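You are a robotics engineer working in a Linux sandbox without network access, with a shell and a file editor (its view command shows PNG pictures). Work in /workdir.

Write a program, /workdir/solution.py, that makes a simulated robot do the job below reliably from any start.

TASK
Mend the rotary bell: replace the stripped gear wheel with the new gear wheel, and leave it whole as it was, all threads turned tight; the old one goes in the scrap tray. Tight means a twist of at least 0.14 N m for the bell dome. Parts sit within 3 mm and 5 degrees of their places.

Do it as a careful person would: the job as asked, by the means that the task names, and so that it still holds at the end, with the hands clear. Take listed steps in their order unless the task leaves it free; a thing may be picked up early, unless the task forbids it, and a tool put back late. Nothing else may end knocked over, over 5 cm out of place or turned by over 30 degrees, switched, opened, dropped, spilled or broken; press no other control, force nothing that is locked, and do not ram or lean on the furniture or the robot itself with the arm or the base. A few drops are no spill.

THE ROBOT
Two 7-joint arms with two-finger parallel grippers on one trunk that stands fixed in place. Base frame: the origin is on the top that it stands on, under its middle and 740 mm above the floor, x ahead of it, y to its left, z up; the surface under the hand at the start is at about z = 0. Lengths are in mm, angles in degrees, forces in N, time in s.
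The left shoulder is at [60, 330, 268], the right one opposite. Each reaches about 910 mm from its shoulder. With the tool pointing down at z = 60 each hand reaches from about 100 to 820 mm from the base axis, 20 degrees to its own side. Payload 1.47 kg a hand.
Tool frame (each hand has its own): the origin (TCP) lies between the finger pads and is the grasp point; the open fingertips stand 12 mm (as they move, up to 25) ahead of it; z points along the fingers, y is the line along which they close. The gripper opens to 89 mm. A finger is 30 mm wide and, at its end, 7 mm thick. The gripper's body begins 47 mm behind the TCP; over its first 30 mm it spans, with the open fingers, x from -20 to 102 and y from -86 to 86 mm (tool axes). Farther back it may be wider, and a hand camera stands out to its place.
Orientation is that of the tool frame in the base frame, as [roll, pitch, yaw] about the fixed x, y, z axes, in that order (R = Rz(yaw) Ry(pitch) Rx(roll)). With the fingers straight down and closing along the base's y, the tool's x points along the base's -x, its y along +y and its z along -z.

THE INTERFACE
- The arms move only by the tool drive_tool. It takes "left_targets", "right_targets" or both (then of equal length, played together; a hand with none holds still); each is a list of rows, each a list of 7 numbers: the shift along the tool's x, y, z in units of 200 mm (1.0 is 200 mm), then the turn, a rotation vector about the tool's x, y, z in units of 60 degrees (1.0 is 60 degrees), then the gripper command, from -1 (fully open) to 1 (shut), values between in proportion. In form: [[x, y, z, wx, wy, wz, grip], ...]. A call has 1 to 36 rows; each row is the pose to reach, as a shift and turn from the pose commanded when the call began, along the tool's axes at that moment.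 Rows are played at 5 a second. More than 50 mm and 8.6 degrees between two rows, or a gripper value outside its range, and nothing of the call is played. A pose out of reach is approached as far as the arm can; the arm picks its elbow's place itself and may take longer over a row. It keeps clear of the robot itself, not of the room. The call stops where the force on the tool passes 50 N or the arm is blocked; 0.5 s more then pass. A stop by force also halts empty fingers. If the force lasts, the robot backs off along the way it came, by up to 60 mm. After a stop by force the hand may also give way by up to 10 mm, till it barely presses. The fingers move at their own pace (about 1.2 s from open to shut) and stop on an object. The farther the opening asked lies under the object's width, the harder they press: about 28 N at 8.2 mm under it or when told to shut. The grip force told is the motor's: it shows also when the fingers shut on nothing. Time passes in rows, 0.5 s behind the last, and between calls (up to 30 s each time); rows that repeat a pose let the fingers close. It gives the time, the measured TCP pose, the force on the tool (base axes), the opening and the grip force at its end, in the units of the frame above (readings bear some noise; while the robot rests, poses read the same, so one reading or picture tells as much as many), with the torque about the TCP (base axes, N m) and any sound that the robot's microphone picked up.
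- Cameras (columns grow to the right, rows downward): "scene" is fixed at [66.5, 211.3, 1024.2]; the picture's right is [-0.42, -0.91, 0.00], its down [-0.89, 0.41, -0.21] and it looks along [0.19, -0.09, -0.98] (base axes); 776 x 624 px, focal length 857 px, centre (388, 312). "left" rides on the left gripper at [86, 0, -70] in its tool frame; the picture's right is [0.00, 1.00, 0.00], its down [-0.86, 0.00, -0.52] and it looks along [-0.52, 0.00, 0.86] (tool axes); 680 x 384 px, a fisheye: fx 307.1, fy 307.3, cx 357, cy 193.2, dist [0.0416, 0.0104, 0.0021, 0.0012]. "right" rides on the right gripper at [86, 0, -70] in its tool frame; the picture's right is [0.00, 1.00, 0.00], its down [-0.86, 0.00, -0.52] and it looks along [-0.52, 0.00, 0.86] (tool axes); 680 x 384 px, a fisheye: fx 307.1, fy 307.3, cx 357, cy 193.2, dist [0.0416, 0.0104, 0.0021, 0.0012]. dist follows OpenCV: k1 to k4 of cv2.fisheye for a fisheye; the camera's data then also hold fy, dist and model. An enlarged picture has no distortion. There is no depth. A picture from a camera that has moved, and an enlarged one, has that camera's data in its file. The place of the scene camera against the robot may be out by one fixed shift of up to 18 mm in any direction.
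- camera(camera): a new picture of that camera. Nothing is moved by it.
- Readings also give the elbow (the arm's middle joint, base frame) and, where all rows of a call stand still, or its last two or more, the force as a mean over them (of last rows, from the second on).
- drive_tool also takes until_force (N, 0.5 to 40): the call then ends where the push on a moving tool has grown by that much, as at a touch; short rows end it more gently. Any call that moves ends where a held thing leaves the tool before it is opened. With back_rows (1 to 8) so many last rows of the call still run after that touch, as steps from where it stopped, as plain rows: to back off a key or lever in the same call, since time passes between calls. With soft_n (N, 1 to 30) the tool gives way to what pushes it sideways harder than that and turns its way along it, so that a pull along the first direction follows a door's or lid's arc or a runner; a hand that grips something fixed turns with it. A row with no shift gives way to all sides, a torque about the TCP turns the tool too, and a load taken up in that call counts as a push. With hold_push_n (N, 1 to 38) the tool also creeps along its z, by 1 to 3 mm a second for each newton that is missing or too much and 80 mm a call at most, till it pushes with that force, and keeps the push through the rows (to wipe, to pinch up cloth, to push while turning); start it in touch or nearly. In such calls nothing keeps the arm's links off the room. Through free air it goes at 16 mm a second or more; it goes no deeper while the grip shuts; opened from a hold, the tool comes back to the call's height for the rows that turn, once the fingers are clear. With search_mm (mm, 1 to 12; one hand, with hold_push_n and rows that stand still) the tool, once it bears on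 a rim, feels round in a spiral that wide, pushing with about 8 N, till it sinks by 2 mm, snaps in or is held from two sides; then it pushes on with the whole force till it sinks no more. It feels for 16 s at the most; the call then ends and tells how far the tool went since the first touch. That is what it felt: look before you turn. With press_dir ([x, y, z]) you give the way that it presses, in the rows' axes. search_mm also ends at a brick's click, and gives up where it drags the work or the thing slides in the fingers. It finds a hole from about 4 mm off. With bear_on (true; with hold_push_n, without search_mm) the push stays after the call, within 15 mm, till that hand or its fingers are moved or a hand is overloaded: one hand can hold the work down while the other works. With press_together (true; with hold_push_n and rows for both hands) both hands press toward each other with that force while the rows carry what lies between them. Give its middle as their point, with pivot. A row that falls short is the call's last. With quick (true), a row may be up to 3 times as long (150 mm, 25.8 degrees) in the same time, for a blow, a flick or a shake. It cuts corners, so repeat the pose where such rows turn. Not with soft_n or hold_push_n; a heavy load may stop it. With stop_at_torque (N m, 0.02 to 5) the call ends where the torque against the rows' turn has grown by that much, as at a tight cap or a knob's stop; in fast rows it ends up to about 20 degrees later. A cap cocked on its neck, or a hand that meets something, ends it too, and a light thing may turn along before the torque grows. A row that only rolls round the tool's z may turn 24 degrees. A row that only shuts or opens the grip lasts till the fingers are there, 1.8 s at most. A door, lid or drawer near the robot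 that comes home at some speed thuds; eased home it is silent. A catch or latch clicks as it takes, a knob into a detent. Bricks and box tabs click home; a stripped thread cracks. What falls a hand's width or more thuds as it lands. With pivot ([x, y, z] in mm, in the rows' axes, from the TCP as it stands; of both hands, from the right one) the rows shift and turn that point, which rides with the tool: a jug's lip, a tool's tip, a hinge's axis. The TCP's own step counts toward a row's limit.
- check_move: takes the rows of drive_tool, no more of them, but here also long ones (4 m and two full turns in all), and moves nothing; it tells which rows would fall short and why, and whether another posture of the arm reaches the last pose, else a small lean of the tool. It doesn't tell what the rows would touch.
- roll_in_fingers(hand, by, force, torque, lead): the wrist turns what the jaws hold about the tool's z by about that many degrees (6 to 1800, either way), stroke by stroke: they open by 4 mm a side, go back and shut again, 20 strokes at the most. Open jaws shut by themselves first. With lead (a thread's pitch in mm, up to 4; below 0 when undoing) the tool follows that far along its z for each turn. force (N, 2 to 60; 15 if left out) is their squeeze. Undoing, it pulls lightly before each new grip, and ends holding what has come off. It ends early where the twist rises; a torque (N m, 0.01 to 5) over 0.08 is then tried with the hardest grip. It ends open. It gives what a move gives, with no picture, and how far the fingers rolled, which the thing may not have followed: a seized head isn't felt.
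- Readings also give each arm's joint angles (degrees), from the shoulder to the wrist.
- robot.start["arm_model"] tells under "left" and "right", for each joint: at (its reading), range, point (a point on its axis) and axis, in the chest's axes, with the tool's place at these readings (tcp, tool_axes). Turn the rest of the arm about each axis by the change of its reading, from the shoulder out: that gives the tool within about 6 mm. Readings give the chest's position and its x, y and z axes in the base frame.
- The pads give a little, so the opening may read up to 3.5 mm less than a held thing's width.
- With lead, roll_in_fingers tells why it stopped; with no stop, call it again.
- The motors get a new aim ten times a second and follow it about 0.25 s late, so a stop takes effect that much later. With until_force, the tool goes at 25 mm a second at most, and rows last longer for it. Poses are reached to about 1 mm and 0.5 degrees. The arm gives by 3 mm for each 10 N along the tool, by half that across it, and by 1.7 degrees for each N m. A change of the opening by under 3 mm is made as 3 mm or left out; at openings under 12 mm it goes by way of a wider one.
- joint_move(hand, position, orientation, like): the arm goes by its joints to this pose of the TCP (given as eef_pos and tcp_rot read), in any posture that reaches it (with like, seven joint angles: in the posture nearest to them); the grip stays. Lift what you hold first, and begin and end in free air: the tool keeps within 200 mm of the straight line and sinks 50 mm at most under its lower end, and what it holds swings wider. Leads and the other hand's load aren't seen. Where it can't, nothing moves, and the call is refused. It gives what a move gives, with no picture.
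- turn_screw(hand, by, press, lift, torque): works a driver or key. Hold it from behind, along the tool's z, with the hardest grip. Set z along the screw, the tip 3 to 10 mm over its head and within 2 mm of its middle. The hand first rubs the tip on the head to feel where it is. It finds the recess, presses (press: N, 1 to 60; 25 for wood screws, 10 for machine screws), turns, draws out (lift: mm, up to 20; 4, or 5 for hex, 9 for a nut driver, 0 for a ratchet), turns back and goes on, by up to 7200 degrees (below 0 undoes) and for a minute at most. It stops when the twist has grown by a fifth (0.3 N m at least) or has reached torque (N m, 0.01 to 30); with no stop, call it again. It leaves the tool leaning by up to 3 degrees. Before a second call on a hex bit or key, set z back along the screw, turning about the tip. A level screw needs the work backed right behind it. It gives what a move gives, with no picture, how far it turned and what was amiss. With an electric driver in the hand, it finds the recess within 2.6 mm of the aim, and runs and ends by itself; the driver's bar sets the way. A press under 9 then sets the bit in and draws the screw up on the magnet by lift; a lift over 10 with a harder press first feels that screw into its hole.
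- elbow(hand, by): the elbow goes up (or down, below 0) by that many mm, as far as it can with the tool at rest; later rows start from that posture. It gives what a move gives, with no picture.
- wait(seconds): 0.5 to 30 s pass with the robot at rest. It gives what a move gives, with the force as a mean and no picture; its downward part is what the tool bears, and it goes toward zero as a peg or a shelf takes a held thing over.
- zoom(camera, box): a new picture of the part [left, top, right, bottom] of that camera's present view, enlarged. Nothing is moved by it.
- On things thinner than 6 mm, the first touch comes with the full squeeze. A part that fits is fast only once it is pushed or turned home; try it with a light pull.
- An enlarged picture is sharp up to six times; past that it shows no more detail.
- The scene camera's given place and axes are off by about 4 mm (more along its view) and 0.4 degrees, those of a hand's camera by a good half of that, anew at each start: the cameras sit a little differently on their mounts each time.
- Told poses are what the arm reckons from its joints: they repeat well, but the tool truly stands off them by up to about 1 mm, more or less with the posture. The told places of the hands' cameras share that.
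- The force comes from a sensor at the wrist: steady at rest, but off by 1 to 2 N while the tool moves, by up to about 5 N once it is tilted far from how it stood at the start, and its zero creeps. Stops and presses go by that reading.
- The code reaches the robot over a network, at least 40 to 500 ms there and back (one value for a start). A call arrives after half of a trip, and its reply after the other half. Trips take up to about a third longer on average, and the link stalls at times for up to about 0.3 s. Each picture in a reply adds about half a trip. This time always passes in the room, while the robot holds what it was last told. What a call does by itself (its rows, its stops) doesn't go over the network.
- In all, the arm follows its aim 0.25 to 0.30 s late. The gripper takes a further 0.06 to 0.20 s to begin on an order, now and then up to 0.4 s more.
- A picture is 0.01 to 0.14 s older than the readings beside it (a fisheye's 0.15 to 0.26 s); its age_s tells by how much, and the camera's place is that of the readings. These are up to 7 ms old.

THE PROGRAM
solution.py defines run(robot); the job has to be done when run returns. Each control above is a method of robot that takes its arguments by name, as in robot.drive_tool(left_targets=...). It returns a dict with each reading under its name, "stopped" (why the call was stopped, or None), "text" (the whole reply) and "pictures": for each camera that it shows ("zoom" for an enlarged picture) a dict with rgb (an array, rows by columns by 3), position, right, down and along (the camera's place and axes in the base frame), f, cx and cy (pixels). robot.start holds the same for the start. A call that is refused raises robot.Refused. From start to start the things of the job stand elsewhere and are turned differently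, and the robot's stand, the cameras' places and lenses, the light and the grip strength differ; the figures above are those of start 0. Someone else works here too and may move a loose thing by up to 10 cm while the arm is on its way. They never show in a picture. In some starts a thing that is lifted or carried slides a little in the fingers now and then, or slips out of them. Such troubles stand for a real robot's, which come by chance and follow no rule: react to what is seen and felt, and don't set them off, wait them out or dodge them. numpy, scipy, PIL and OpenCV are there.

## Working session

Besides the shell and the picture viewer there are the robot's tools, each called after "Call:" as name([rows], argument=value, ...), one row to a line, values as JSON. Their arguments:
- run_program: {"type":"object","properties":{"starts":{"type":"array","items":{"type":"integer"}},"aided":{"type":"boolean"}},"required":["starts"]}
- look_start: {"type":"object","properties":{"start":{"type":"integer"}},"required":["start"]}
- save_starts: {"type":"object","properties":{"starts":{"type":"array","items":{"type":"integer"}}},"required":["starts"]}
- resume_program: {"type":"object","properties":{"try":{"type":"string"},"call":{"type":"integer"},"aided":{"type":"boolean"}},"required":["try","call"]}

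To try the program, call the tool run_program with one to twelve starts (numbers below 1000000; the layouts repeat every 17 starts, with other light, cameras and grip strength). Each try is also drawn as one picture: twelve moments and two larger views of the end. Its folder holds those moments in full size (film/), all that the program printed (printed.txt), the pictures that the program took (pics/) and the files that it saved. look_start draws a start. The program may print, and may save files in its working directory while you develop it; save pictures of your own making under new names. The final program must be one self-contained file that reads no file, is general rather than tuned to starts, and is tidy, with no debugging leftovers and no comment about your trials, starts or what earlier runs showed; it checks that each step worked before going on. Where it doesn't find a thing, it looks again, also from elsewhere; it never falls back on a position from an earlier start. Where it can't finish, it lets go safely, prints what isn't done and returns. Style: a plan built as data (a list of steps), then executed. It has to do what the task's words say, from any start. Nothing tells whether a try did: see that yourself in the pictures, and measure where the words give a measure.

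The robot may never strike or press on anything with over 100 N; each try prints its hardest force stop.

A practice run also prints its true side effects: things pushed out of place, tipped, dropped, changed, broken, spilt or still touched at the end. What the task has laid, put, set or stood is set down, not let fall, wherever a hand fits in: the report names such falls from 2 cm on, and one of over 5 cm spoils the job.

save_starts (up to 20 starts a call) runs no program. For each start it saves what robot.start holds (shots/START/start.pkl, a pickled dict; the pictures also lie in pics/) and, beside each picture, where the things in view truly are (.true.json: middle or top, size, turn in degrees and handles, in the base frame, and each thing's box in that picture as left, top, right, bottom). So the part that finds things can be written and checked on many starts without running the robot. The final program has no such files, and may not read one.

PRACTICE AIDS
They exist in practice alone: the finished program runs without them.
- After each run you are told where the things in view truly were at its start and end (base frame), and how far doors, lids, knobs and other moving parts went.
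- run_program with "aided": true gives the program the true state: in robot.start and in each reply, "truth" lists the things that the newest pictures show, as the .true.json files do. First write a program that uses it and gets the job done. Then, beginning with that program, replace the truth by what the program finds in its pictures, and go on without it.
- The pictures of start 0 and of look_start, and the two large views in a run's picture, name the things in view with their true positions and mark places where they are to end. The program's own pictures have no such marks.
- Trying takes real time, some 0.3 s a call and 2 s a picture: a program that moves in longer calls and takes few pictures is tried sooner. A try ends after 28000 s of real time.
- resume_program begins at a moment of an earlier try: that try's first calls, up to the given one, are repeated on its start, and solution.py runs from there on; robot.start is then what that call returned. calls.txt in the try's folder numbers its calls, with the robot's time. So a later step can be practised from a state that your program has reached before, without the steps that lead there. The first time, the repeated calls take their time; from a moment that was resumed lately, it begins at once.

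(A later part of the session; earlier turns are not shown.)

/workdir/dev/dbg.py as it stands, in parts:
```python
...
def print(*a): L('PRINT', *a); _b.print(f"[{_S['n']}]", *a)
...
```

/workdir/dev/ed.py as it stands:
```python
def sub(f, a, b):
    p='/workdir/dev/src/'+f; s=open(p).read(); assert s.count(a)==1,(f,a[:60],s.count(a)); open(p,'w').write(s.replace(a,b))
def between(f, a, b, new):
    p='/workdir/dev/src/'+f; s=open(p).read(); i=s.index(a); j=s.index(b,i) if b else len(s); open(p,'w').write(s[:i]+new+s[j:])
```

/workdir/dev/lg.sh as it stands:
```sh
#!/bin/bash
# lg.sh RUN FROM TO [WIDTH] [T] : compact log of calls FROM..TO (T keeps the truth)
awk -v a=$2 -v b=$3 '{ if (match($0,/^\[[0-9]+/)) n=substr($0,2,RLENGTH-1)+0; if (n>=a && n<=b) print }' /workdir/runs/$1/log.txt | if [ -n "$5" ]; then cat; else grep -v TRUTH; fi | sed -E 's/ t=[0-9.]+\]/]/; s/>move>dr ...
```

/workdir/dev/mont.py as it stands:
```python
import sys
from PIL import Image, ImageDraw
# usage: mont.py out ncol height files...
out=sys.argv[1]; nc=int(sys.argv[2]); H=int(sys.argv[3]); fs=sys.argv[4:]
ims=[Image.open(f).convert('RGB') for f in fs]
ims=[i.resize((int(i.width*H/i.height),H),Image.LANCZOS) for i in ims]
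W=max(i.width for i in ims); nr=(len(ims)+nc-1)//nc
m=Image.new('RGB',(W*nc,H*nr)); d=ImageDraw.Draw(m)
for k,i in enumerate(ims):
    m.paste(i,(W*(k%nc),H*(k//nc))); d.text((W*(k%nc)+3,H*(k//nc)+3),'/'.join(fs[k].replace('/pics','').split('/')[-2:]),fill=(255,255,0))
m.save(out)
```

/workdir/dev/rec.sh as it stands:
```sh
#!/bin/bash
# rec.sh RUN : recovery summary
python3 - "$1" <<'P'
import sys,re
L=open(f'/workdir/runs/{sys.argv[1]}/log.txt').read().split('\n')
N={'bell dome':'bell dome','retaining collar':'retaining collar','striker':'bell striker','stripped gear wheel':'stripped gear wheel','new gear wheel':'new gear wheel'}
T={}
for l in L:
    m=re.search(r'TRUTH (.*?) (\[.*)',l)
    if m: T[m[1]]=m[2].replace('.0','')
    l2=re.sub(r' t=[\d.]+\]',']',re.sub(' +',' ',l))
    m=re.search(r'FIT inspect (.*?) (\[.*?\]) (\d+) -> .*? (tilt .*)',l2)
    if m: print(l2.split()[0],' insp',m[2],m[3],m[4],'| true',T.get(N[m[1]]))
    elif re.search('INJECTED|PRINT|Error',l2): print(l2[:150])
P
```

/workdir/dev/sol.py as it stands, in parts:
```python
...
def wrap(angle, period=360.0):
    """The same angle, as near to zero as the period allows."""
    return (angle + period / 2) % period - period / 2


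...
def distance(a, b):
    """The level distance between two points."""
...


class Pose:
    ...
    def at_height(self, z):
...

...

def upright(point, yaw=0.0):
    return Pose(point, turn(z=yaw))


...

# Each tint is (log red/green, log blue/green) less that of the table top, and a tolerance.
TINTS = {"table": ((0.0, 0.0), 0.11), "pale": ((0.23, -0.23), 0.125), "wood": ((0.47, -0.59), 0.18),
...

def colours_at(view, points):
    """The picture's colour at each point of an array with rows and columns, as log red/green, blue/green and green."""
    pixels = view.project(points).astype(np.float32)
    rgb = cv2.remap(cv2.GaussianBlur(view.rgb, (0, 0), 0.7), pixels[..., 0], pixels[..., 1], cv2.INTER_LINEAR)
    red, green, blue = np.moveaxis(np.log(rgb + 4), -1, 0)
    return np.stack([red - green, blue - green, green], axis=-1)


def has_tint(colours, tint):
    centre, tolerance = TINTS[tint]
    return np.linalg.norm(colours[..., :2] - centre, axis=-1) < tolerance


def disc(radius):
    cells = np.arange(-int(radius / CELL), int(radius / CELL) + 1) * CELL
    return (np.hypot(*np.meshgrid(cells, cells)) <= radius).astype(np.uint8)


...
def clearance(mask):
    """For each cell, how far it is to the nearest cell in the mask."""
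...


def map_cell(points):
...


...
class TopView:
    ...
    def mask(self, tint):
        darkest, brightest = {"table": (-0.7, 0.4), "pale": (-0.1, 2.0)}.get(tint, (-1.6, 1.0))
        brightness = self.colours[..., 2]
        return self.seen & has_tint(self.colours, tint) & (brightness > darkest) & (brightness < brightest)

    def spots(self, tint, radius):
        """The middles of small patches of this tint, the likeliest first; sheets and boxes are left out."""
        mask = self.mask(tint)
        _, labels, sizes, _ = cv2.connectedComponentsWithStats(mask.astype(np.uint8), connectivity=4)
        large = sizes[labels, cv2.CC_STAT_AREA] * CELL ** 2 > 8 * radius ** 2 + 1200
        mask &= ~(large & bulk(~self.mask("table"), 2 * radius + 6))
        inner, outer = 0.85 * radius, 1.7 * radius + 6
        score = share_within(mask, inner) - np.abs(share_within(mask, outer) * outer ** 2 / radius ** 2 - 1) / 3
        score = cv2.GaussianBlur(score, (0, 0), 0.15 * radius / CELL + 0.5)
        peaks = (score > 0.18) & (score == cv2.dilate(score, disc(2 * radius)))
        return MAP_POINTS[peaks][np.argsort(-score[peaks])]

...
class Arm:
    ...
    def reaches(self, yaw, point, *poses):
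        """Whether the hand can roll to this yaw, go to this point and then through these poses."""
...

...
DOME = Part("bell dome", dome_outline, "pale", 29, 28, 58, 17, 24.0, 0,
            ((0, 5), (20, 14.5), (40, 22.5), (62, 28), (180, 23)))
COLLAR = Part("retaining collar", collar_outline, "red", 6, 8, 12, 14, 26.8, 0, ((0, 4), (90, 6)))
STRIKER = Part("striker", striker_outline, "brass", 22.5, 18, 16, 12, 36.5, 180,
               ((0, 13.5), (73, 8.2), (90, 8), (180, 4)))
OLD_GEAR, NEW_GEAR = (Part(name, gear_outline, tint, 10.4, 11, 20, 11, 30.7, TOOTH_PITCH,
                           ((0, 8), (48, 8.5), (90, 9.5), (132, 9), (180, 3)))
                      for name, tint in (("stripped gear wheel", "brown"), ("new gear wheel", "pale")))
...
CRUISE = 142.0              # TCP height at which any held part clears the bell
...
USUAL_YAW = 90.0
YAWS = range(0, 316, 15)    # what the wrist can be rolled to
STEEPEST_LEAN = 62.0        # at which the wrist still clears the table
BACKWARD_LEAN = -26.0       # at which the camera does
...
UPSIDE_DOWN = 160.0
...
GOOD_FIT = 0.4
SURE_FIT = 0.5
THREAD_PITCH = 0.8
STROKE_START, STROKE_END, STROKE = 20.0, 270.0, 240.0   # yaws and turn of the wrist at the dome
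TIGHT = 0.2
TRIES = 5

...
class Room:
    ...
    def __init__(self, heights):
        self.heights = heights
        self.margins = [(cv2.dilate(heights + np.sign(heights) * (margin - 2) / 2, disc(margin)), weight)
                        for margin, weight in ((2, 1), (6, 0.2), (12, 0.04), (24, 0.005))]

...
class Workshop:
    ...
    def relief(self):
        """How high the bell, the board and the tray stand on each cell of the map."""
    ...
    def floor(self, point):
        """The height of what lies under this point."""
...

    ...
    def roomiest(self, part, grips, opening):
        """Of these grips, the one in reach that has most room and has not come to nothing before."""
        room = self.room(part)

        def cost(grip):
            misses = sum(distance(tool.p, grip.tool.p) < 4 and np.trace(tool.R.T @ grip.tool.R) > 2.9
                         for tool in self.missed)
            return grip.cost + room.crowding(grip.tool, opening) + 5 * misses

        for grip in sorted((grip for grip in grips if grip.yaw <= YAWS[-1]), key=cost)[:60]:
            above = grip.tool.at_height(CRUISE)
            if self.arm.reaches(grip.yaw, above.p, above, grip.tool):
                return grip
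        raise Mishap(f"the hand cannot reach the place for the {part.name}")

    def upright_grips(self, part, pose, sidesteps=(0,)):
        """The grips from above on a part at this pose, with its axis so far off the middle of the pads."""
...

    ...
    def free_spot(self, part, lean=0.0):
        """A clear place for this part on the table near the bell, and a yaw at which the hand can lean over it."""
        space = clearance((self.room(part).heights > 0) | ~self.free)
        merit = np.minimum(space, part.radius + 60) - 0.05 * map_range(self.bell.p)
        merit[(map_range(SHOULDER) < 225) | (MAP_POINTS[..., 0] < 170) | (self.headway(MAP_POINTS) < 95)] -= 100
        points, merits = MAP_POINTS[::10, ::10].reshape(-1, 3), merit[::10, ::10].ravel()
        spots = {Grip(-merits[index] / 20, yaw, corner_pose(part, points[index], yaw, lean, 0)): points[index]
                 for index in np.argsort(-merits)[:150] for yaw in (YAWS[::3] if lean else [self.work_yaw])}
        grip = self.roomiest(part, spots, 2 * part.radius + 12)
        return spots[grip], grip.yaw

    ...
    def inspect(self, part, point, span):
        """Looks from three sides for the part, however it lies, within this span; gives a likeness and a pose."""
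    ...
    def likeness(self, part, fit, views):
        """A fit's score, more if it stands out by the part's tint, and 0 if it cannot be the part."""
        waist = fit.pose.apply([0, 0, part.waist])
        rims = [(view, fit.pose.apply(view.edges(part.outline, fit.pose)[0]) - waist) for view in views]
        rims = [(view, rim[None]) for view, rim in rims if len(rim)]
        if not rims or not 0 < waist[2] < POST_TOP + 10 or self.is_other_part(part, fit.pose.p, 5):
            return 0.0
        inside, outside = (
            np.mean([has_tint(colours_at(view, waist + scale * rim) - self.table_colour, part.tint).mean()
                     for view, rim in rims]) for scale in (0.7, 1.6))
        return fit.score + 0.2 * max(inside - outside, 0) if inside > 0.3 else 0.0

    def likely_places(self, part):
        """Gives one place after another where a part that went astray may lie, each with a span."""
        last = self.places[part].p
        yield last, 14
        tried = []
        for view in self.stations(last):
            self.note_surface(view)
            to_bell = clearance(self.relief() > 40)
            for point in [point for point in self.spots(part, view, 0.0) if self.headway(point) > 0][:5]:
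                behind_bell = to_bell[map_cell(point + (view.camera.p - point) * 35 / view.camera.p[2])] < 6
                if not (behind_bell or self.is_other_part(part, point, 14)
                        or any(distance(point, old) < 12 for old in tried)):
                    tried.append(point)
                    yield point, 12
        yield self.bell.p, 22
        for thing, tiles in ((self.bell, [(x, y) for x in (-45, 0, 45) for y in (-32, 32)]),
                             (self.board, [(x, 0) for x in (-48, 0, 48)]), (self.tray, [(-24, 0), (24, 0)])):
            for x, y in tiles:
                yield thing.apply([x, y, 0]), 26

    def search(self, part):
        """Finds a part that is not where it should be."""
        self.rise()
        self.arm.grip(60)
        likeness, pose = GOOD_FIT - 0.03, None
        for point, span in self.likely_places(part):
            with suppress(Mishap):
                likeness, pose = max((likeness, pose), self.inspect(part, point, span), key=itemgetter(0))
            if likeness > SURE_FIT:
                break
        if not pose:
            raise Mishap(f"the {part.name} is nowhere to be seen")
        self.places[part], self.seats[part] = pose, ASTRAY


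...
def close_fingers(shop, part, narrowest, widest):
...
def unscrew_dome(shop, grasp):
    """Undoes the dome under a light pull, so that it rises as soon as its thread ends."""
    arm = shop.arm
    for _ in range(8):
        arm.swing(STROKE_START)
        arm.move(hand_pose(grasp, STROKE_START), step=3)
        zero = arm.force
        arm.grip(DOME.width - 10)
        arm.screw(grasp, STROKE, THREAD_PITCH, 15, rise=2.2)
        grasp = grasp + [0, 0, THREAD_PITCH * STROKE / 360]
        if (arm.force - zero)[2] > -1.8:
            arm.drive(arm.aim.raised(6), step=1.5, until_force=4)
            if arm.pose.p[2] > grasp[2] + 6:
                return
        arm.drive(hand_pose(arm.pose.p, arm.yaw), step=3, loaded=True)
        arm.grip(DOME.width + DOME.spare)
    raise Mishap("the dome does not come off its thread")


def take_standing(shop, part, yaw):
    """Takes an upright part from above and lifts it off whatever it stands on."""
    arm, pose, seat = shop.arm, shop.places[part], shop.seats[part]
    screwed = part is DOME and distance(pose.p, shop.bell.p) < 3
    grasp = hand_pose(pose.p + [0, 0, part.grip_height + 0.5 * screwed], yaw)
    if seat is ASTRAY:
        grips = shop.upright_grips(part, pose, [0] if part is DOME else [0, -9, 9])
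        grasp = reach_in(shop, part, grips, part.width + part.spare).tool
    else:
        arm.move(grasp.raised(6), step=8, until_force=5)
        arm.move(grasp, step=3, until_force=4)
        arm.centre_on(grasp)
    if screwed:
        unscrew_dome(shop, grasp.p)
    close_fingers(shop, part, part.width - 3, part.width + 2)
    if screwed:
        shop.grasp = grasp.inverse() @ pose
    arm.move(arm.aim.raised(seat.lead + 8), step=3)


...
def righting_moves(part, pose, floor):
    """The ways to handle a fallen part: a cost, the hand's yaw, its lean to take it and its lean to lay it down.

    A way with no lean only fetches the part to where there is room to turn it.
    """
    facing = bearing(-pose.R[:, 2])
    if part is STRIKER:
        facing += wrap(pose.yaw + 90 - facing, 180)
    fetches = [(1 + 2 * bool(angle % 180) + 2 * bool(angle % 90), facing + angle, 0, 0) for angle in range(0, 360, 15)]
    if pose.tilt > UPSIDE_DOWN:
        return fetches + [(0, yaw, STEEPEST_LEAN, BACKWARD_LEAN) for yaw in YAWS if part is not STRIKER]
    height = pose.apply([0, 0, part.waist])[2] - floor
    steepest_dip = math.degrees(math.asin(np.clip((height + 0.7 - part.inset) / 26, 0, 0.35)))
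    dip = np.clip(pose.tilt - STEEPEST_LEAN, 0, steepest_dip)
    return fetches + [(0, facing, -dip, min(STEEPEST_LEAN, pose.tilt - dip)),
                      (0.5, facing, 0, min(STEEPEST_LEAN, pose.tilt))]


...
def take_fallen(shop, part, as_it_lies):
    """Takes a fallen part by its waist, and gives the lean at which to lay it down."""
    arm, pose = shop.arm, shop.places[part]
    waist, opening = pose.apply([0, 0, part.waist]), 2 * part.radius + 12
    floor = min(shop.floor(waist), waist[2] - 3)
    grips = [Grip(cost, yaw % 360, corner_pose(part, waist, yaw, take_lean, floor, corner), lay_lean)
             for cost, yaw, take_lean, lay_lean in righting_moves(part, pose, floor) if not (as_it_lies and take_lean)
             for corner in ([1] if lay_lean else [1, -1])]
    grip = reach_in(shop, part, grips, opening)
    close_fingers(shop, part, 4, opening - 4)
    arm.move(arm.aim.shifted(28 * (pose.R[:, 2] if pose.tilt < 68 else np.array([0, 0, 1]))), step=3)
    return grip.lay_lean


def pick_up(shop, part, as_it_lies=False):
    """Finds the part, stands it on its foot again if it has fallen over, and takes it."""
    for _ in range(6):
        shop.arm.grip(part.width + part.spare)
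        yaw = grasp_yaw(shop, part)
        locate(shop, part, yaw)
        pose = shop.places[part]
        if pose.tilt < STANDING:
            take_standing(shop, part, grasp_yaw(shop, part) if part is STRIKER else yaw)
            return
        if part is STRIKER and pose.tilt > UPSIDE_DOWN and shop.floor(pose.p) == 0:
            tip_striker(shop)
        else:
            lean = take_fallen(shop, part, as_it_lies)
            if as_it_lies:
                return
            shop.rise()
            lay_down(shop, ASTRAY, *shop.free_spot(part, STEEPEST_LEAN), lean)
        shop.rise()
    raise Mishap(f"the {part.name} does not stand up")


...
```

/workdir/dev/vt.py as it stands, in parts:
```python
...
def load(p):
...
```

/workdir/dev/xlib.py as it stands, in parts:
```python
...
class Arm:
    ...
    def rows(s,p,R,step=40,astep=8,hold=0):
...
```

```bash
cd /workdir/dev; cat > t_like2.py <<'E'
from vt import *
import pickle
P={p.name:p for p in (DOME,COLLAR,STRIKER,OLD_GEAR,NEW_GEAR)}
C=pickle.load(open('like.pkl','rb'))
for c in C:
    c['ok']=np.linalg.norm(c['mid']-c['true'][0])<(8 if c['part']=='bell dome' else 5)
if __name__=='__main__':
  for name,part in P.items():
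    print('==',name); rows=[]
    for c in C:
        if c['part']!=name or not c['cols'][0.7]: continue
        sh=lambda s:np.mean([has_tint(x,part.tint).mean() for x in c['cols'][s]])
        i,o=sh(0.7),sh(1.6); allc=np.vstack(c['cols'][0.7]); t=allc[has_tint(allc,part.tint)]
        if not 0<c['mid'][2]<95 or i<0.3 and not c['ok']: continue
        like=c['score']+0.2*max(i-o,0)
        if c['ok'] and like>0.56 and name!='stripped gear wheel' or not c['ok'] and like<0.3: continue
        rows.append((not c['ok'],-like,f"{'T' if c['ok'] else 'f'} {c['run'][-11:]} {c['call']} mid {np.round(c['mid']).astype(int)} tilt {c['tilt']:.0f}/{c['true'][1]:.0f} sc {c['score']:.2f} in {i:.2f} {sh(0.85):.2f} out {sh(1.25):.2f} {o:.2f} like {like:.2f} br {np.round(np.percentile(t[:,2],[10,50,90]),2) if len(t) else ''}"))
    for r in sorted(rows): print(r[2])
E
python3 t_like2.py
```

```text
== bell dome
T /034_start9 103 mid [259 152  14] tilt 1/0 sc 0.43 in 0.75 0.38 out 0.03 0.11 like 0.56 br [-0.03  0.27  0.56]
T 042_start43 88 mid [331 119  62] tilt 62/63 sc 0.41 in 0.63 0.38 out 0.12 0.14 like 0.51 br [-0.2   0.    0.45]
T 043_start44 923 mid [ 15 -62  23] tilt 16/110 sc 0.45 in 0.34 0.45 out 0.15 0.30 like 0.46 br [-0.27 -0.1   0.11]
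T 043_start44 689 mid [ 13 -61  23] tilt 21/103 sc 0.39 in 0.32 0.48 out 0.26 0.34 like 0.39 br [-0.4 -0.2  0.3]
f /034_start4 457 mid [201 -32  23] tilt 36/180 sc 0.31 in 0.93 0.80 out 0.10 0.00 like 0.50 br [-0.06  0.13  0.52]
f 043_start44 962 mid [267 128  54] tilt 38/111 sc 0.29 in 0.78 0.64 out 0.06 0.08 like 0.43 br [-0.32  0.17  0.44]
f 043_start44 905 mid [ 17 -76  30] tilt 64/109 sc 0.35 in 0.55 0.49 out 0.15 0.18 like 0.42 br [-0.75  0.07  0.3 ]
f 042_start44 357 mid [268 120  76] tilt 22/180 sc 0.29 in 0.66 0.55 out 0.07 0.01 like 0.42 br [-0.57  0.13  0.39]
f 043_start49 544 mid [325  21  74] tilt 64/180 sc 0.29 in 0.65 0.61 out 0.13 0.10 like 0.40 br [-0.61  0.01  0.28]
f 043_start44 676 mid [275 122  74] tilt 62/103 sc 0.30 in 0.55 0.54 out 0.12 0.14 like 0.38 br [-0.42  0.15  0.37]
f 043_start44 752 mid [275 123  74] tilt 60/105 sc 0.30 in 0.51 0.53 out 0.12 0.14 like 0.37 br [-0.37  0.13  0.42]
f 043_start44 707 mid [ 17 -77  30] tilt 60/104 sc 0.32 in 0.45 0.31 out 0.15 0.21 like 0.37 br [-0.65  0.04  0.38]
f /034_start7 93 mid [220  18  23] tilt 18/0 sc 0.23 in 0.57 0.39 out 0.00 0.00 like 0.34 br [0.05 0.35 0.55]
f 043_start44 788 mid [276 134  41] tilt 21/106 sc 0.25 in 0.52 0.52 out 0.20 0.26 like 0.30 br [-0.39  0.14  0.34]
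== retaining collar
T 043_start41 149 mid [363  50   6] tilt 91/90 sc 0.41 in 0.68 0.66 out 0.08 0.03 like 0.54 br [-1.61 -1.16 -0.83]
== striker
T /034_start9 431 mid [201 -78  10] tilt 3/0 sc 0.43 in 0.67 0.54 out 0.11 0.09 like 0.55 br [-0.27  0.01  0.09]
T /034_start9 375 mid [200 -36   9] tilt 178/180 sc 0.40 in 0.83 0.72 out 0.20 0.12 like 0.54 br [-0.62 -0.15  0.14]
f 043_start49 289 mid [221 142  10] tilt 1/0 sc 0.70 in 0.66 0.52 out 0.10 0.10 like 0.81 br [-0.38 -0.05  0.33]
f 043_start49 253 mid [218 136   7] tilt 73/0 sc 0.65 in 0.67 0.66 out 0.11 0.08 like 0.77 br [-0.45 -0.08  0.1 ]
f 043_start49 216 mid [380  22   7] tilt 73/0 sc 0.57 in 0.70 0.69 out 0.18 0.10 like 0.69 br [-0.71 -0.18  0.1 ]
== stripped gear wheel
T /031_start3 286 mid [ 535 -129    5] tilt 180/180 sc 0.47 in 0.96 0.95 out 0.24 0.11 like 0.64 br [-1.47 -0.84 -0.65]
T 034_start10 223 mid [187  79   6] tilt 49/48 sc 0.43 in 0.97 0.97 out 0.26 0.19 like 0.59 br [-1.03 -0.68 -0.64]
T 034_start10 261 mid [332 -12  11] tilt 49/48 sc 0.40 in 0.95 0.95 out 0.25 0.17 like 0.56 br [-0.82 -0.58 -0.54]
T /034_start5 233 mid [268  55  61] tilt 1/0 sc 0.41 in 0.86 0.87 out 0.26 0.16 like 0.55 br [-1.04 -0.53 -0.47]
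T /031_start6 186 mid [268 156  61] tilt 0/0 sc 0.39 in 0.86 0.90 out 0.26 0.17 like 0.53 br [-1.03 -0.54 -0.46]
T 042_start47 249 mid [317  54  61] tilt 1/0 sc 0.38 in 0.85 0.86 out 0.26 0.17 like 0.52 br [-0.86 -0.43 -0.3 ]
T 042_start44 189 mid [268 105  60] tilt 0/0 sc 0.38 in 0.84 0.87 out 0.24 0.16 like 0.52 br [-0.85 -0.45 -0.35]
T /030_start1 398 mid [176 154   9] tilt 180/180 sc 0.34 in 0.90 0.88 out 0.18 0.13 like 0.49 br [-1.19 -0.58 -0.41]
T /030_start1 539 mid [175 154   9] tilt 180/180 sc 0.33 in 0.93 0.90 out 0.20 0.11 like 0.49 br [-1.19 -0.56 -0.36]
T /031_start5 228 mid [268  56  61] tilt 1/0 sc 0.35 in 0.85 0.89 out 0.25 0.17 like 0.49 br [-0.96 -0.58 -0.44]
T /030_start1 227 mid [176 154   9] tilt 180/180 sc 0.32 in 0.91 0.88 out 0.20 0.12 like 0.48 br [-1.11 -0.55 -0.36]
T /034_start4 246 mid [318   6  60] tilt 0/0 sc 0.34 in 0.85 0.90 out 0.26 0.18 like 0.47 br [-0.79 -0.44 -0.29]
T /030_start1 368 mid [176 154   9] tilt 180/180 sc 0.28 in 0.91 0.90 out 0.20 0.11 like 0.44 br [-1.14 -0.61 -0.41]
T 043_start44 373 mid [291  46  10] tilt 91/90 sc 0.30 in 0.76 0.71 out 0.16 0.09 like 0.43 br [-1.53 -0.82 -0.47]
T 043_start44 214 mid [291  46   9] tilt 91/90 sc 0.31 in 0.69 0.67 out 0.16 0.08 like 0.43 br [-1.53 -0.85 -0.47]
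T 043_start44 384 mid [291  46   9] tilt 91/90 sc 0.30 in 0.71 0.68 out 0.16 0.08 like 0.43 br [-1.5  -0.81 -0.43]
T /031_start3 321 mid [330 -99   9] tilt 180/180 sc 0.26 in 0.92 0.85 out 0.19 0.13 like 0.42 br [-0.81 -0.41 -0.25]
T 043_start51 196 mid [316 105  69] tilt 47/28 sc 0.22 in 0.98 0.96 out 0.34 0.22 like 0.37 br [-1.31 -0.53 -0.33]
f 043_start44 196 mid [362 229  20] tilt 88/90 sc 0.33 in 0.84 0.85 out 0.45 0.41 like 0.42 br [-0.01  0.02  0.07]
f 043_start44 310 mid [298  49  10] tilt 92/90 sc 0.30 in 0.49 0.45 out 0.18 0.09 like 0.38 br [-1.27 -0.72 -0.48]
f 043_start51 312 mid [371 346  16] tilt 53/28 sc 0.26 in 1.00 1.00 out 0.57 0.43 like 0.37 br [-0.12 -0.05  0.05]
f 034_start10 205 mid [362 227  19] tilt 87/48 sc 0.27 in 0.85 0.86 out 0.42 0.38 like 0.36 br [-0.09 -0.03  0.02]
f 043_start51 470 mid [368 355  13] tilt 127/28 sc 0.24 in 0.73 0.67 out 0.30 0.22 like 0.34 br [-0.13 -0.05  0.01]
f 043_start44 489 mid [319 220  14] tilt 85/90 sc 0.23 in 0.73 0.65 out 0.31 0.26 like 0.32 br [-0.01  0.13  0.19]
f /030_start1 341 mid [371 407  10] tilt 127/180 sc 0.23 in 0.68 0.65 out 0.29 0.23 like 0.32 br [-0.25 -0.17 -0.13]
f /030_start1 416 mid [360 276  19] tilt 92/180 sc 0.22 in 0.70 0.70 out 0.37 0.29 like 0.30 br [0.04 0.07 0.14]
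== new gear wheel
T /031_start1 360 mid [202 -25   9] tilt 90/90 sc 0.34 in 1.00 1.00 out 0.30 0.12 like 0.52 br [-0.04  0.12  0.32]
T 043_start51 545 mid [252  30  10] tilt 90/90 sc 0.31 in 1.00 0.96 out 0.21 0.14 like 0.48 br [-0.19  0.1   0.36]
f 043_start51 641 mid [448  13  24] tilt 97/90 sc 0.29 in 0.46 0.38 out 0.44 0.39 like 0.30 br [0.24 0.36 0.4 ]
```

```bash
cd /workdir; for s in 41 43 48 49; do echo "=== $s"; dev/rec.sh 043_start$s | cut -c1-150; done
```

```text
=== 41
[119] INJECTED retaining collar
[120] PRINT put the collar on its peg: the part slipped out of the fingers
[134]  insp [373. 171. 10.] 14 tilt 96.0 mid [362.5 185. 14.8] like 0.00 score 0.32 1s | true [362, 49, 6] -24 90
[149]  insp [364. 52. 0.] 12 tilt 90.6 mid [362.6 49.9 6.2] like 0.54 score 0.41 1s | true [362, 49, 6] -24 90
[158] PRINT put the collar on its peg: the fingers did not close on the retaining collar
[174]  insp [361. 46. 0.] 14 tilt 90.7 mid [364.1 49.2 6.5] like 0.59 score 0.47 2s | true [364, 48, 6] -44 90
[214]  insp [180. 116. 0.] 14 tilt 91.0 mid [179.7 119.9 4.6] like 0.70 score 0.53 1s | true [179, 119, 6] 3 90
[250]  insp [279. 278. 0.] 14 tilt 2.8 mid [278. 277.1 3.4] like 0.76 score 0.61 1s | true [279, 277, 4] -69 0
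[294] INJECTED striker
[295] PRINT put the striker on its peg: the part slipped out of the fingers
[309]  insp [387. 206. 10.] 14 tilt 91.5 mid [406.2 214. 18.3] like 0.00 score 0.19 9s | true [319, 116, 9] -74 180
[320]  insp [320. 116. 0.] 12 tilt 178.8 mid [318.4 117. 8.3] like 0.78 score 0.63 12s | true [319, 116, 9] -74 180
[339]  insp [334. 121. 0.] 14 tilt 90.9 mid [332.3 119.8 7.8] like 0.62 score 0.50 12s | true [333, 118, 8] -75 90
[375]  insp [267. 277. 0.] 14 tilt 90.1 mid [273.1 283.6 7.5] like 0.75 score 0.63 13s | true [273, 283, 8] 98 90
[411]  insp [276. 276. 0.] 14 tilt 92.2 mid [296.8 292.9 0.8] like 0.26 score 0.25 9s | true [300, 294, 9] 127 180
[422]  insp [300. 292. 0.] 12 tilt 179.7 mid [299.8 294.8 7.6] like 0.80 score 0.65 9s | true [300, 294, 9] 127 180
[445]  insp [313. 305. 0.] 14 tilt 90.7 mid [311.5 302.2 7.1] like 0.75 score 0.63 9s | true [312, 302, 8] 127 90
[484]  insp [276. 256. 0.] 14 tilt 94.0 mid [297.1 272.9 0.9] like 0.32 score 0.29 9s | true [300, 274, 9] -50 180
[495]  insp [302. 268. 0.] 12 tilt 179.7 mid [299.2 274.3 7.5] like 0.79 score 0.64 8s | true [300, 274, 9] -50 180
[505] PRINT put the striker on its peg: the striker does not stand up
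[519]  insp [312. 285. 0.] 14 tilt 73.0 mid [313. 284.2 6.2] like 0.82 score 0.72 13s | true [314, 284, 7] -52 73
[560]  insp [279. 258. 0.] 14 tilt 0.5 mid [278.2 257. 8.8] like 0.94 score 0.82 12s | true [279, 257, 9] 128 0
[673] INJECTED striker
[674] PRINT put the striker back: the part slipped out of the fingers
[688]  insp [387. 236. 10.] 14 tilt 176.0 mid [387.7 255.8 11.8] like 0.00 score 0.19 8s | true [412, 269, 9] 163 180
[699]  insp [402. 268. 0.] 12 tilt 179.0 mid [411.2 269.6 8.8] like 0.72 score 0.58 7s | true [412, 269, 9] 163 180
[725]  insp [416. 285. 0.] 14 tilt 73.5 mid [417.9 284.1 7.7] like 0.71 score 0.61 9s | true [419, 284, 7] 160 73
[761]  insp [280. 247. 0.] 14 tilt 90.3 mid [278.2 254.1 7.6] like 0.80 score 0.65 9s | true [279, 253, 8] 43 90
[800]  insp [276. 276. 0.] 14 tilt 17.8 mid [298.1 298.7 -5. ] like 0.34 score 0.26 11s | true [297, 297, 9] -45 180
[811]  insp [294. 296. 0.] 12 tilt 179.9 mid [296.3 296.6 7.9] like 0.69 score 0.53 9s | true [297, 297, 9] -45 180
[836]  insp [308. 308. 0.] 14 tilt 73.1 mid [309.5 308.2 5.6] like 0.78 score 0.68 13s | true [310, 308, 7] -47 73
[876]  insp [279. 258. 0.] 14 tilt 0.4 mid [276.3 255.8 9. ] like 0.80 score 0.68 10s | true [277, 255, 9] 125 0
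[1001] PRINT The bell is mended.
=== 43
[73] INJECTED bell dome
[74] PRINT unscrew the dome and set it aside: the part slipped out of the fingers
[89]  insp [318. 120. 55.] 14 tilt 30.3 mid [317.3 116.2 74. ] like 0.59 score 0.45 28s | true [318, 120, 76] 30 0
[127]  insp [180. 121. 0.] 14 tilt 1.7 mid [182.1 118.2 13.1] like 0.65 score 0.51 10s | true [183, 118, 14] -142 0
[202] INJECTED striker
[203] PRINT put the striker on its peg: the part slipped out of the fingers
[217]  insp [388. 305. 10.] 14 tilt 1.2 mid [383.8 306.2 18.9] like 0.68 score 0.59 10s | true [384, 306, 19] -87 0
[434] PRINT The bell is mended.
=== 48
[140] INJECTED striker
[141] PRINT put the striker on its peg: the part slipped out of the fingers
[155]  insp [318. 170. 55.] 14 tilt 0.8 mid [318.1 169.6 64.4] like 0.62 score 0.50 51s | true [318, 170, 64] -91 0
[234] INJECTED new gear wheel
[235] PRINT fit the new gear wheel: the part slipped out of the fingers
[249]  insp [319. 155. 55.] 14 tilt 90.5 mid [321.7 138.9 59. ] like 0.20 score 0.18 46s | true [496, 113, 6] -158 0
[260]  insp [494. 114. 0.] 12 tilt 0.3 mid [495.8 113.5 5.6] like 0.79 score 0.66 15s | true [496, 113, 6] -158 0
[413] PRINT The bell is mended.
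=== 49
[114] INJECTED retaining collar
[115] PRINT put the collar on its peg: the part slipped out of the fingers
[129]  insp [384. 207. 10.] 14 tilt 86.6 mid [396.5 192.4 22. ] like 0.00 score 0.13 1s | true [441, 234, 4] 22 180
[140]  insp [440. 234. 0.] 12 tilt 0.4 mid [441.1 233.7 4.2] like 0.88 score 0.74 1s | true [441, 234, 4] 22 180
[186] INJECTED striker
[187] PRINT put the striker on its peg: the part slipped out of the fingers
[201]  insp [374. 168. 10.] 14 tilt 85.2 mid [359.7 193.6 -1.3] like 0.00 score 0.28 10s | true [318, 20, 64] -90 0
[216]  insp [378. 22. 0.] 12 tilt 72.8 mid [380.2 22.3 7.1] like 0.69 score 0.57 11s | true [318, 20, 64] -90 0
[253]  insp [212. 131. 0.] 14 tilt 72.7 mid [217.8 136.4 6.8] like 0.76 score 0.65 11s | true [318, 20, 64] -90 0
[289]  insp [222. 142. 0.] 14 tilt 0.8 mid [221.4 141.5 10.2] like 0.82 score 0.70 10s | true [318, 20, 64] -90 0
[431] INJECTED retaining collar
[432] PRINT put the collar back: the part slipped out of the fingers
[446]  insp [318. 19. 55.] 14 tilt 2.9 mid [318.3 3.5 69.4] like 0.00 score 0.25 3s | true [433, -39, 4] 36 180
[457]  insp [432. -38. 0.] 12 tilt 0.4 mid [432.2 -39.7 3.8] like 0.89 score 0.77 1s | true [433, -39, 4] 36 180
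[529] INJECTED bell dome
[530] PRINT start the dome on its thread: the part slipped out of the fingers
[544]  insp [319. 21. 55.] 14 tilt 63.9 mid [325.4 20.6 73.7] like 0.42 score 0.29 45s | true [122, 183, 14] 4 180
[558]  insp [120. 186. 0.] 12 tilt 179.4 mid [121.6 182.8 14.9] like 1.01 score 0.82 11s | true [122, 183, 14] 4 180
[597]  insp [195. 114. 0.] 14 tilt 1.5 mid [197.2 114.9 14.3] like 0.82 score 0.66 10s | true [197, 115, 14] -101 0
[669] PRINT The bell is mended.
```

```bash
cd /workdir; dev/lg.sh 043_start41 149 160 210 T; grep -m3 -A0 STATE runs/043_start41/log.txt | tail -1; dev/lg.sh 043_start41 174 186 210 T;  python3 dev/mont.py /tmp/m.png 3 300 runs/043_start41/fit_149*
```

```text
[149] FIT inspect retaining collar [364. 52. 0.] 12 -> [361.1 46.14 6.25] yaw 158.7 tilt 90.6 mid [362.6 49.9 6.2] like 0.54 score 0.41 1s
[150] pick_up>take_fallen>reach_in>roomiest>reaches check every row is in reach
[151] take_fallen>reach_in>grip>_follow2 1 pos [364.3, 6.9, 141.7] yaw -89.9 F [0.1, -0.4, 0.3] Tz 0.01 op 24.1 0.1 J [24, 2, 23, 130, -1, 48, -42]
[152] travel>mv>_follow2 3 pos [318.8, 21.7, 141.6] yaw -89.9 F [-0.3, -0.1, 0.1] Tz 0.0 op 24.1 0.1 J [26, -6, 24, 139, 3, 47, -42]
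[153] reach_in>travel>swing>_follow2 7 pos [318.3, 21.5, 141.7] yaw 39.0 F [0.0, 0.4, -0.1] Tz 0.01 op 24.1 0.1 J [18, -7, 32, 139, 5, 47, 85]
[154] travel>mv>_follow2 4 pos [371.6, 57.0, 142.4] yaw 38.7 F [0.0, 0.1, 0.2] Tz 0.0 op 24.1 0.0 J [14, -4, 28, 136, 2, 48, 78]
[155] reach_in>mv>_follow2 2 pos [371.5, 57.0, 142.3] yaw 38.7 F [-0.3, 0.0, 0.3] Tz 0.0 op 24.1 0.1 J [14, -4, 28, 136, 3, 47, 78]
[156] reach_in>mv>_follow2 12 {uf 5} pos [371.2, 56.7, 37.6] yaw 38.7 F [0.0, -0.2, 0.2] Tz 0.0 op 24.1 0.1 J [15, 12, 25, 140, -10, 29, 87]
[157] take_fallen>reach_in>drive>_follow2 8 {uf 4} pos [371.5, 56.6, 32.8] yaw 38.7 F [0.0, 0.0, 0.3] Tz 0.01 op 24.1 0.1 ['stopped in row 6: TOUCH'] J [16, 12, 25, 140, -10, 29, 88]
[158] take_fallen>close_fingers>grip>_follow2 1 pos [372.6, 55.6, 35.4] yaw 38.7 F [-0.3, 0.0, 5.6] Tz 0.0 op 0.0 19.9 J [16, 12, 25, 140, -11, 29, 88]
[158] TRUTH retaining collar [364.0, 48.0, 6.0] -44.0 90
[158] PRINT put the collar on its peg: the fingers did not close on the retaining collar
[159] let_go>grip>_follow2 1 pos [372.6, 55.6, 35.4] yaw 38.7 F [-0.6, -0.1, 5.5] Tz 0.0 op 0.0 19.6 J [16, 12, 25, 140, -11, 29, 88]
[160] rise>mv>_follow2 7 pos [370.9, 56.8, 69.2] yaw 38.6 F [-0.2, 0.3, 0.1] Tz 0.0 op 0.0 21.3 ['stopped in row 3: the held thing left the tool; the commanded pose is now the measured one'] J [15, 6, 26, 140, 
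[30 t=31.7]    STATE cal [ 2.45 -0.92 -4.63] [ 0.02  0.01 -0.  ] bell [318.61  21.42   0.  ] yaw 90.0 tilt 0.0 board [388. 192.   0.] yaw -90.0 tilt 0.0 tray [ 198. -160.    0.] yaw 50.8 tilt 0.0
[174] FIT inspect retaining collar [361. 46. 0.] 14 -> [361.35 46.28 6.55] yaw 136.9 tilt 90.7 mid [364.1 49.2 6.5] like 0.59 score 0.47 2s
[175] pick_up>take_fallen>reach_in>roomiest>reaches check every row is in reach
[176] take_fallen>reach_in>grip>_follow2 1 pos [361.1, 1.2, 141.8] yaw -89.9 F [-0.1, -0.1, -0.2] Tz 0.0 op 24.1 0.1 J [25, 2, 22, 130, -1, 48, -42]
[177] travel>mv>_follow2 3 pos [318.7, 21.3, 141.8] yaw -89.9 F [-0.3, -0.4, 0.3] Tz 0.0 op 24.1 0.1 J [26, -6, 24, 139, 4, 47, -43]
[178] reach_in>travel>swing>_follow2 5 pos [318.2, 21.1, 141.7] yaw -178.4 F [-0.2, -0.2, 0.3] Tz 0.02 op 24.1 0.0 J [32, -6, 18, 139, 2, 47, -130]
[179] travel>mv>_follow2 4 pos [375.5, 50.1, 141.9] yaw -177.9 F [-0.1, -0.1, 0.2] Tz 0.0 op 24.1 0.1 J [28, -2, 14, 134, 1, 48, -137]
[180] reach_in>mv>_follow2 2 pos [374.7, 49.0, 142.1] yaw -177.9 F [-0.1, -0.3, 0.2] Tz 0.01 op 24.1 0.1 J [28, -2, 14, 135, 1, 47, -137]
[181] reach_in>mv>_follow2 12 {uf 5} pos [375.5, 50.4, 38.2] yaw -177.9 F [-0.4, 0.0, 0.2] Tz 0.01 op 24.1 0.0 J [28, 12, 13, 139, -5, 29, -132]
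[182] take_fallen>reach_in>drive>_follow2 8 {uf 4} pos [375.9, 49.8, 28.4] yaw -178.3 F [-0.1, 0.1, 0.5] Tz 0.01 op 24.1 0.3 J [28, 14, 13, 139, -6, 28, -132]
[183] reach_in>centre_on>drive>_follow2 2 pos [375.5, 48.9, 28.4] yaw -178.1 F [-0.2, -0.2, 0.1] Tz 0.01 op 24.1 0.1 J [28, 14, 13, 139, -7, 28, -132]
[184] reach_in>centre_on>drive>_follow2 2 pos [375.1, 50.2, 28.1] yaw -178.1 F [-0.1, -0.4, 0.2] Tz 0.01 op 24.1 0.0 J [28, 13, 13, 139, -6, 28, -132]
[185] reach_in>centre_on>drive>_follow2 2 pos [375.2, 49.2, 28.3] yaw -178.1 F [-0.4, -0.3, 0.3] Tz 0.01 op 24.1 0.0 J [28, 13, 13, 139, -7, 28, -131]
[186] take_fallen>close_fingers>grip>_follow2 1 pos [375.2, 49.1, 28.2] yaw -178.1 F [-0.4, -0.3, 0.3] Tz 0.01 op 13.3 26.0 J [28, 13, 13, 139, -7, 28, -131]
[186] TRUTH retaining collar [363.0, 48.0, 6.0] -42.0 86
```

View /tmp/m.png

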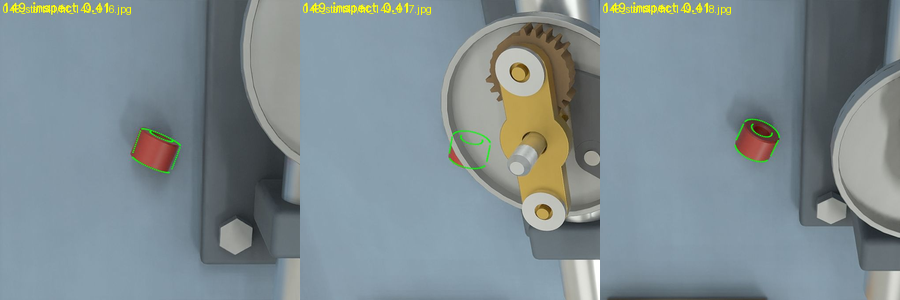

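```bash
cd /workdir; cp -r dev/src dev/old/src_v5; cat > /tmp/e.py <<'E'
import sys; sys.path.insert(0,'/workdir/dev')
from ed import *
between('d_survey.py','# Each tint is','\n\ndef colours_at','''# Each tint is (log red/green, log blue/green), a tolerance and a range of log green, all less those of the table top.
TINTS = {"table": ((0.0, 0.0), 0.11, (-0.7, 0.4)), "pale": ((0.23, -0.23), 0.125, (-0.1, 2.0)),
         "wood": ((0.47, -0.59), 0.18, (-1.6, 1.0)), "red": ((1.25, -0.22), 0.48, (-1.6, 1.0)),
         "brass": ((0.44, -1.05), 0.35, (-1.6, 1.0)), "brown": ((0.48, -0.58), 0.2, (-1.6, -0.2))}
''')
between('d_survey.py','def has_tint','\n\ndef disc','''def has_tint(colours, tint, shade=0.0):
    """Which of these colours are of this tint, when a shadow may darken them by so much."""
    centre, tolerance, (darkest, brightest) = TINTS[tint]
    return ((np.linalg.norm(colours[..., :2] - centre, axis=-1) < tolerance)
            & (colours[..., 2] > darkest - shade) & (colours[..., 2] < brightest))
''')
between('d_survey.py','        darkest, brightest = {"table"','\n    def spots','''        return self.seen & has_tint(self.colours, tint)
''')
sub('g_workshop.py','''            np.mean([has_tint(colours_at(view, waist + scale * rim) - self.table_colour, part.tint).mean()
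''','''            np.mean([has_tint(colours_at(view, waist + scale * rim) - self.table_colour, part.tint, shade=1).mean()
''')
between('g_workshop.py','        likeness, pose = GOOD_FIT - 0.03, None','        if not pose:','''        sure = GOOD_FIT + 0.1 * (part is DOME)      # the bell's base looks much like the dome
        likeness, pose = sure - 0.1, None
        for point, span in self.likely_places(part):
            with suppress(Mishap):
                likeness, pose = max((likeness, pose), self.inspect(part, point, span), key=itemgetter(0))
            if likeness > sure:
                break
''')
sub('f_parts.py','SURE_FIT = 0.5\n','')
sub('f_parts.py','((2, 1), (6, 0.2), (12, 0.04), (24, 0.005))','((0, 0.6), (2, 0.8), (6, 0.2), (12, 0.04), (24, 0.005))')
sub('f_parts.py','YAWS = range(0, 316, 15)    #','YAWS = range(0, 316, 5)     #')
sub('f_parts.py','TRIES = 5','TRIES = 6')
sub('g_workshop.py','YAWS[::3] if lean','YAWS[::9] if lean')
sub('g_workshop.py','''        for grip in sorted((grip for grip in grips if grip.yaw <= YAWS[-1]), key=cost)[:60]:
            above = grip.tool.at_height(CRUISE)
            if self.arm.reaches(grip.yaw, above.p, above, grip.tool):
                return grip
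''','''        tried = []
        for grip in sorted((grip for grip in grips if grip.yaw <= YAWS[-1]), key=cost):
            above = grip.tool.at_height(CRUISE)
            if len(tried) < 60 and not any(alike(tool, grip.tool, 12) for tool in tried):
                if self.arm.reaches(grip.yaw, above.p, above, grip.tool):
                    return grip
                tried.append(grip.tool)
''')
sub('g_workshop.py','''            misses = sum(distance(tool.p, grip.tool.p) < 4 and np.trace(tool.R.T @ grip.tool.R) > 2.9
                         for tool in self.missed)
''','''            misses = sum(alike(tool, grip.tool, 4) for tool in self.missed)
''')
sub('a_geometry.py','''def upright(point''','''def alike(a, b, reach):
    """Whether two poses lie within this level distance and are turned about the same."""
    return distance(a.p, b.p) < reach and np.trace(a.R.T @ b.R) > 2.95


def upright(point''')
sub('h_actions.py','''        grips = shop.upright_grips(part, pose, [0] if part is DOME else [0, -9, 9])
''','''        grips = shop.upright_grips(part, pose, [0] if part is DOME else np.linspace(-1, 1, 5) * (15 - part.inset))
''')
sub('h_actions.py','''    fetches = [(1 + 2 * bool(angle % 180) + 2 * bool(angle % 90), facing + angle, 0, 0) for angle in range(0, 360, 15)]
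    if pose.tilt > UPSIDE_DOWN:
        return fetches + [(0, yaw, STEEPEST_LEAN, BACKWARD_LEAN) for yaw in YAWS if part is not STRIKER]
''','''    fetches = [(1 + abs(wrap(angle, 180)) / 45 + abs(wrap(angle, 90)) / 15, facing + angle, 0, 0)
               for angle in range(0, 360, 5)]
    if pose.tilt > UPSIDE_DOWN:
        return fetches + [(0, yaw, STEEPEST_LEAN, BACKWARD_LEAN) for yaw in YAWS if part is not STRIKER]
    if part is STRIKER and pose.tilt > STEEPEST_LEAN + 20:      # it would topple again: first rest it on its pinion
        return fetches + [(0, facing, 0, pose.tilt - STEEPEST_LEAN - 6)]
''')
sub('h_actions.py','close_fingers(shop, part, 4, opening - 4)','close_fingers(shop, part, part.width / 4, opening - 4)')
sub('h_actions.py','''    for _ in range(6):
        shop.arm.grip(part.width + part.spare)''','''    for _ in range(8):
        shop.arm.grip(part.width + part.spare)''')
sub('h_actions.py','pose.tilt > UPSIDE_DOWN and shop.floor(pose.p) == 0:','pose.tilt > UPSIDE_DOWN and clearance(shop.relief() > 0)[map_cell(pose.p)] > 45:')
E
python3 /tmp/e.py; python3 dev/mkstate.py 043_start50 259 'attempt(shop, Step("x", pick_up, (STRIKER,)))' > /tmp/x.py; echo TRIES=2 >> /tmp/x.py; cat /tmp/x.py; dev/build.sh dev/dbg.py /tmp/x.py; awk 'length>120' dev/sol.py; grep -n "^25[0-9]\|^26[0-2]" runs/043_start50/calls.txt | cut -c1-120
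```

```text
def _run(robot):
    shop = _S['shop'] = Workshop(robot); arm = shop.arm
    arm.posture = np.array([-54.7, -35.1, 41.2, 128.1, 22.6, 80.4])
    shop.correction = Pose([-0.1, -2.79, 1.64], turn(*[-0.2, 0.13, 0.06])); shop.bell = upright([267.78, 70.24, 0.0], -90)
    for _, view in zip(range(5), shop.stations()): shop.note_surface(view)
    shop.places[NEW_GEAR] = upright(np.array([181.0, 42.0, 6.0]) - [0, 0, NEW_GEAR.height / 2], -90.0); shop.seats[NEW_GEAR] = ASTRAY; shop.free |= map_range(np.array([181.0, 42.0, 6.0])) < NEW_GEAR.radius + 25 if 6.0 < 15 else False
    shop.places[DOME] = upright(np.array([180.0, -142.0, 14.0]) - [0, 0, DOME.height / 2], -60.0); shop.seats[DOME] = ASTRAY; shop.free |= map_range(np.array([180.0, -142.0, 14.0])) < DOME.radius + 25 if 14.0 < 15 else False
    shop.places[STRIKER] = upright(np.array([240.0, -77.0, 9.0]) - [0, 0, STRIKER.height / 2], 118.0); shop.seats[STRIKER] = ASTRAY; shop.free |= map_range(np.array([240.0, -77.0, 9.0])) < STRIKER.radius + 25 if 9.0 < 15 else False
    shop.places[COLLAR] = upright(np.array([338.0, 230.0, 14.0]) - [0, 0, COLLAR.height / 2], -90.0); shop.seats[COLLAR] = ASTRAY; shop.free |= map_range(np.array([338.0, 230.0, 14.0])) < COLLAR.radius + 25 if 14.0 < 15 else False
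    shop.places[OLD_GEAR] = upright(np.array([268.0, 55.0, 61.0]) - [0, 0, OLD_GEAR.height / 2], -90.0); shop.seats[OLD_GEAR] = ASTRAY; shop.free |= map_range(np.array([268.0, 55.0, 61.0])) < OLD_GEAR.radius + 25 if 61.0 < 15 else False
    attempt(shop, Step("x", pick_up, (STRIKER,)))
TRIES=2
250:250 443.0 s drive_tool
251:251 444.6 s drive_tool
252:252 445.2 s check_move
253:253 446.9 s drive_tool
254:254 447.2 s zoom
255:255 447.8 s check_move
256:256 449.8 s drive_tool
257:257 450.0 s zoom
258:258 450.6 s check_move
259:259 452.9 s drive_tool
260:260 453.2 s zoom
261:261 467.7 s drive_tool
262:262 467.9 s camera
```

Call:
resume_program(try="043_start50", call=259, aided=true)

```text
start 50: the program ran to its end; ended at 882 s after 164 calls; force stops 0; side effects: bell striker is still touched; picture: runs/044_start50/film.png
truly, at the start (base frame, mm): new gear wheel middle [181.0, 42.0, 6.0], turned -90.0 degrees; bell dome middle [268.0, 70.0, 74.0], turned -90.0 degrees; bell scrap top [315.0, -65.0, 4.0], turned -144.0 degrees; scrap tray middle [315.0, -65.0, 13.0], turned -144.0 degrees; blue plug middle [337.0, -238.0, 6.0], turned 90.0 degrees; thumb lever middle [246.0, 86.0, 56.0], turned to -0.0 degrees (shut 0.0, open 24.0); bell leaflet middle [543.0, 98.0, 133.0], turned -85.0 degrees; blue plug middle [337.0, -302.0, 6.0], turned 90.0 degrees; bell parts board middle [338.0, 240.0, 10.0], turned -90.0 degrees; blue lead middle [238.0, -270.0, 3.0]; black plug middle [337.0, -348.0, 6.0], turned 90.0 degrees; black plug middle [337.0, -412.0, 6.0], turned 90.0 degrees; black lead middle [237.0, -380.0, 3.0]
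truly, at the end (base frame, mm): new gear wheel middle [181.0, 42.0, 6.0], turned -90.0 degrees; bell striker middle [398.0, 397.0, 47.0], turned -38.0 degrees; retaining collar middle [338.0, 230.0, 14.0], turned -90.0 degrees; bell dome middle [180.0, -142.0, 14.0], turned -60.0 degrees; stripped gear wheel middle [268.0, 55.0, 61.0], turned -90.0 degrees; bell scrap top [315.0, -65.0, 4.0], turned -144.0 degrees; bell parts board middle [338.0, 240.0, 10.0], turned -90.0 degrees; pedal parts board middle [243.0, 655.0, 13.0], turned -90.0 degrees; bell leaflet middle [543.0, 98.0, 133.0], turned -85.0 degrees; white plug middle [337.0, -457.0, 6.0], turned 90.0 degrees; thumb lever middle [246.0, 86.0, 56.0], turned to -0.0 degrees (shut 0.0, open 24.0); end plate middle [213.0, 685.0, 24.0], turned -90.0 degrees; black plug middle [337.0, -412.0, 6.0], turned 90.0 degrees; black lead middle [237.0, -380.0, 3.0]; black plug middle [337.0, -348.0, 6.0], turned 90.0 degrees; blue plug middle [337.0, -302.0, 6.0], turned 90.0 degrees
truly, parts that move: thumb lever turns from 0 (shut) to 24 (open) degrees: -0 at the start, -0 to -0 on the way, -0 at the end
calls 164 t 882.2
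```

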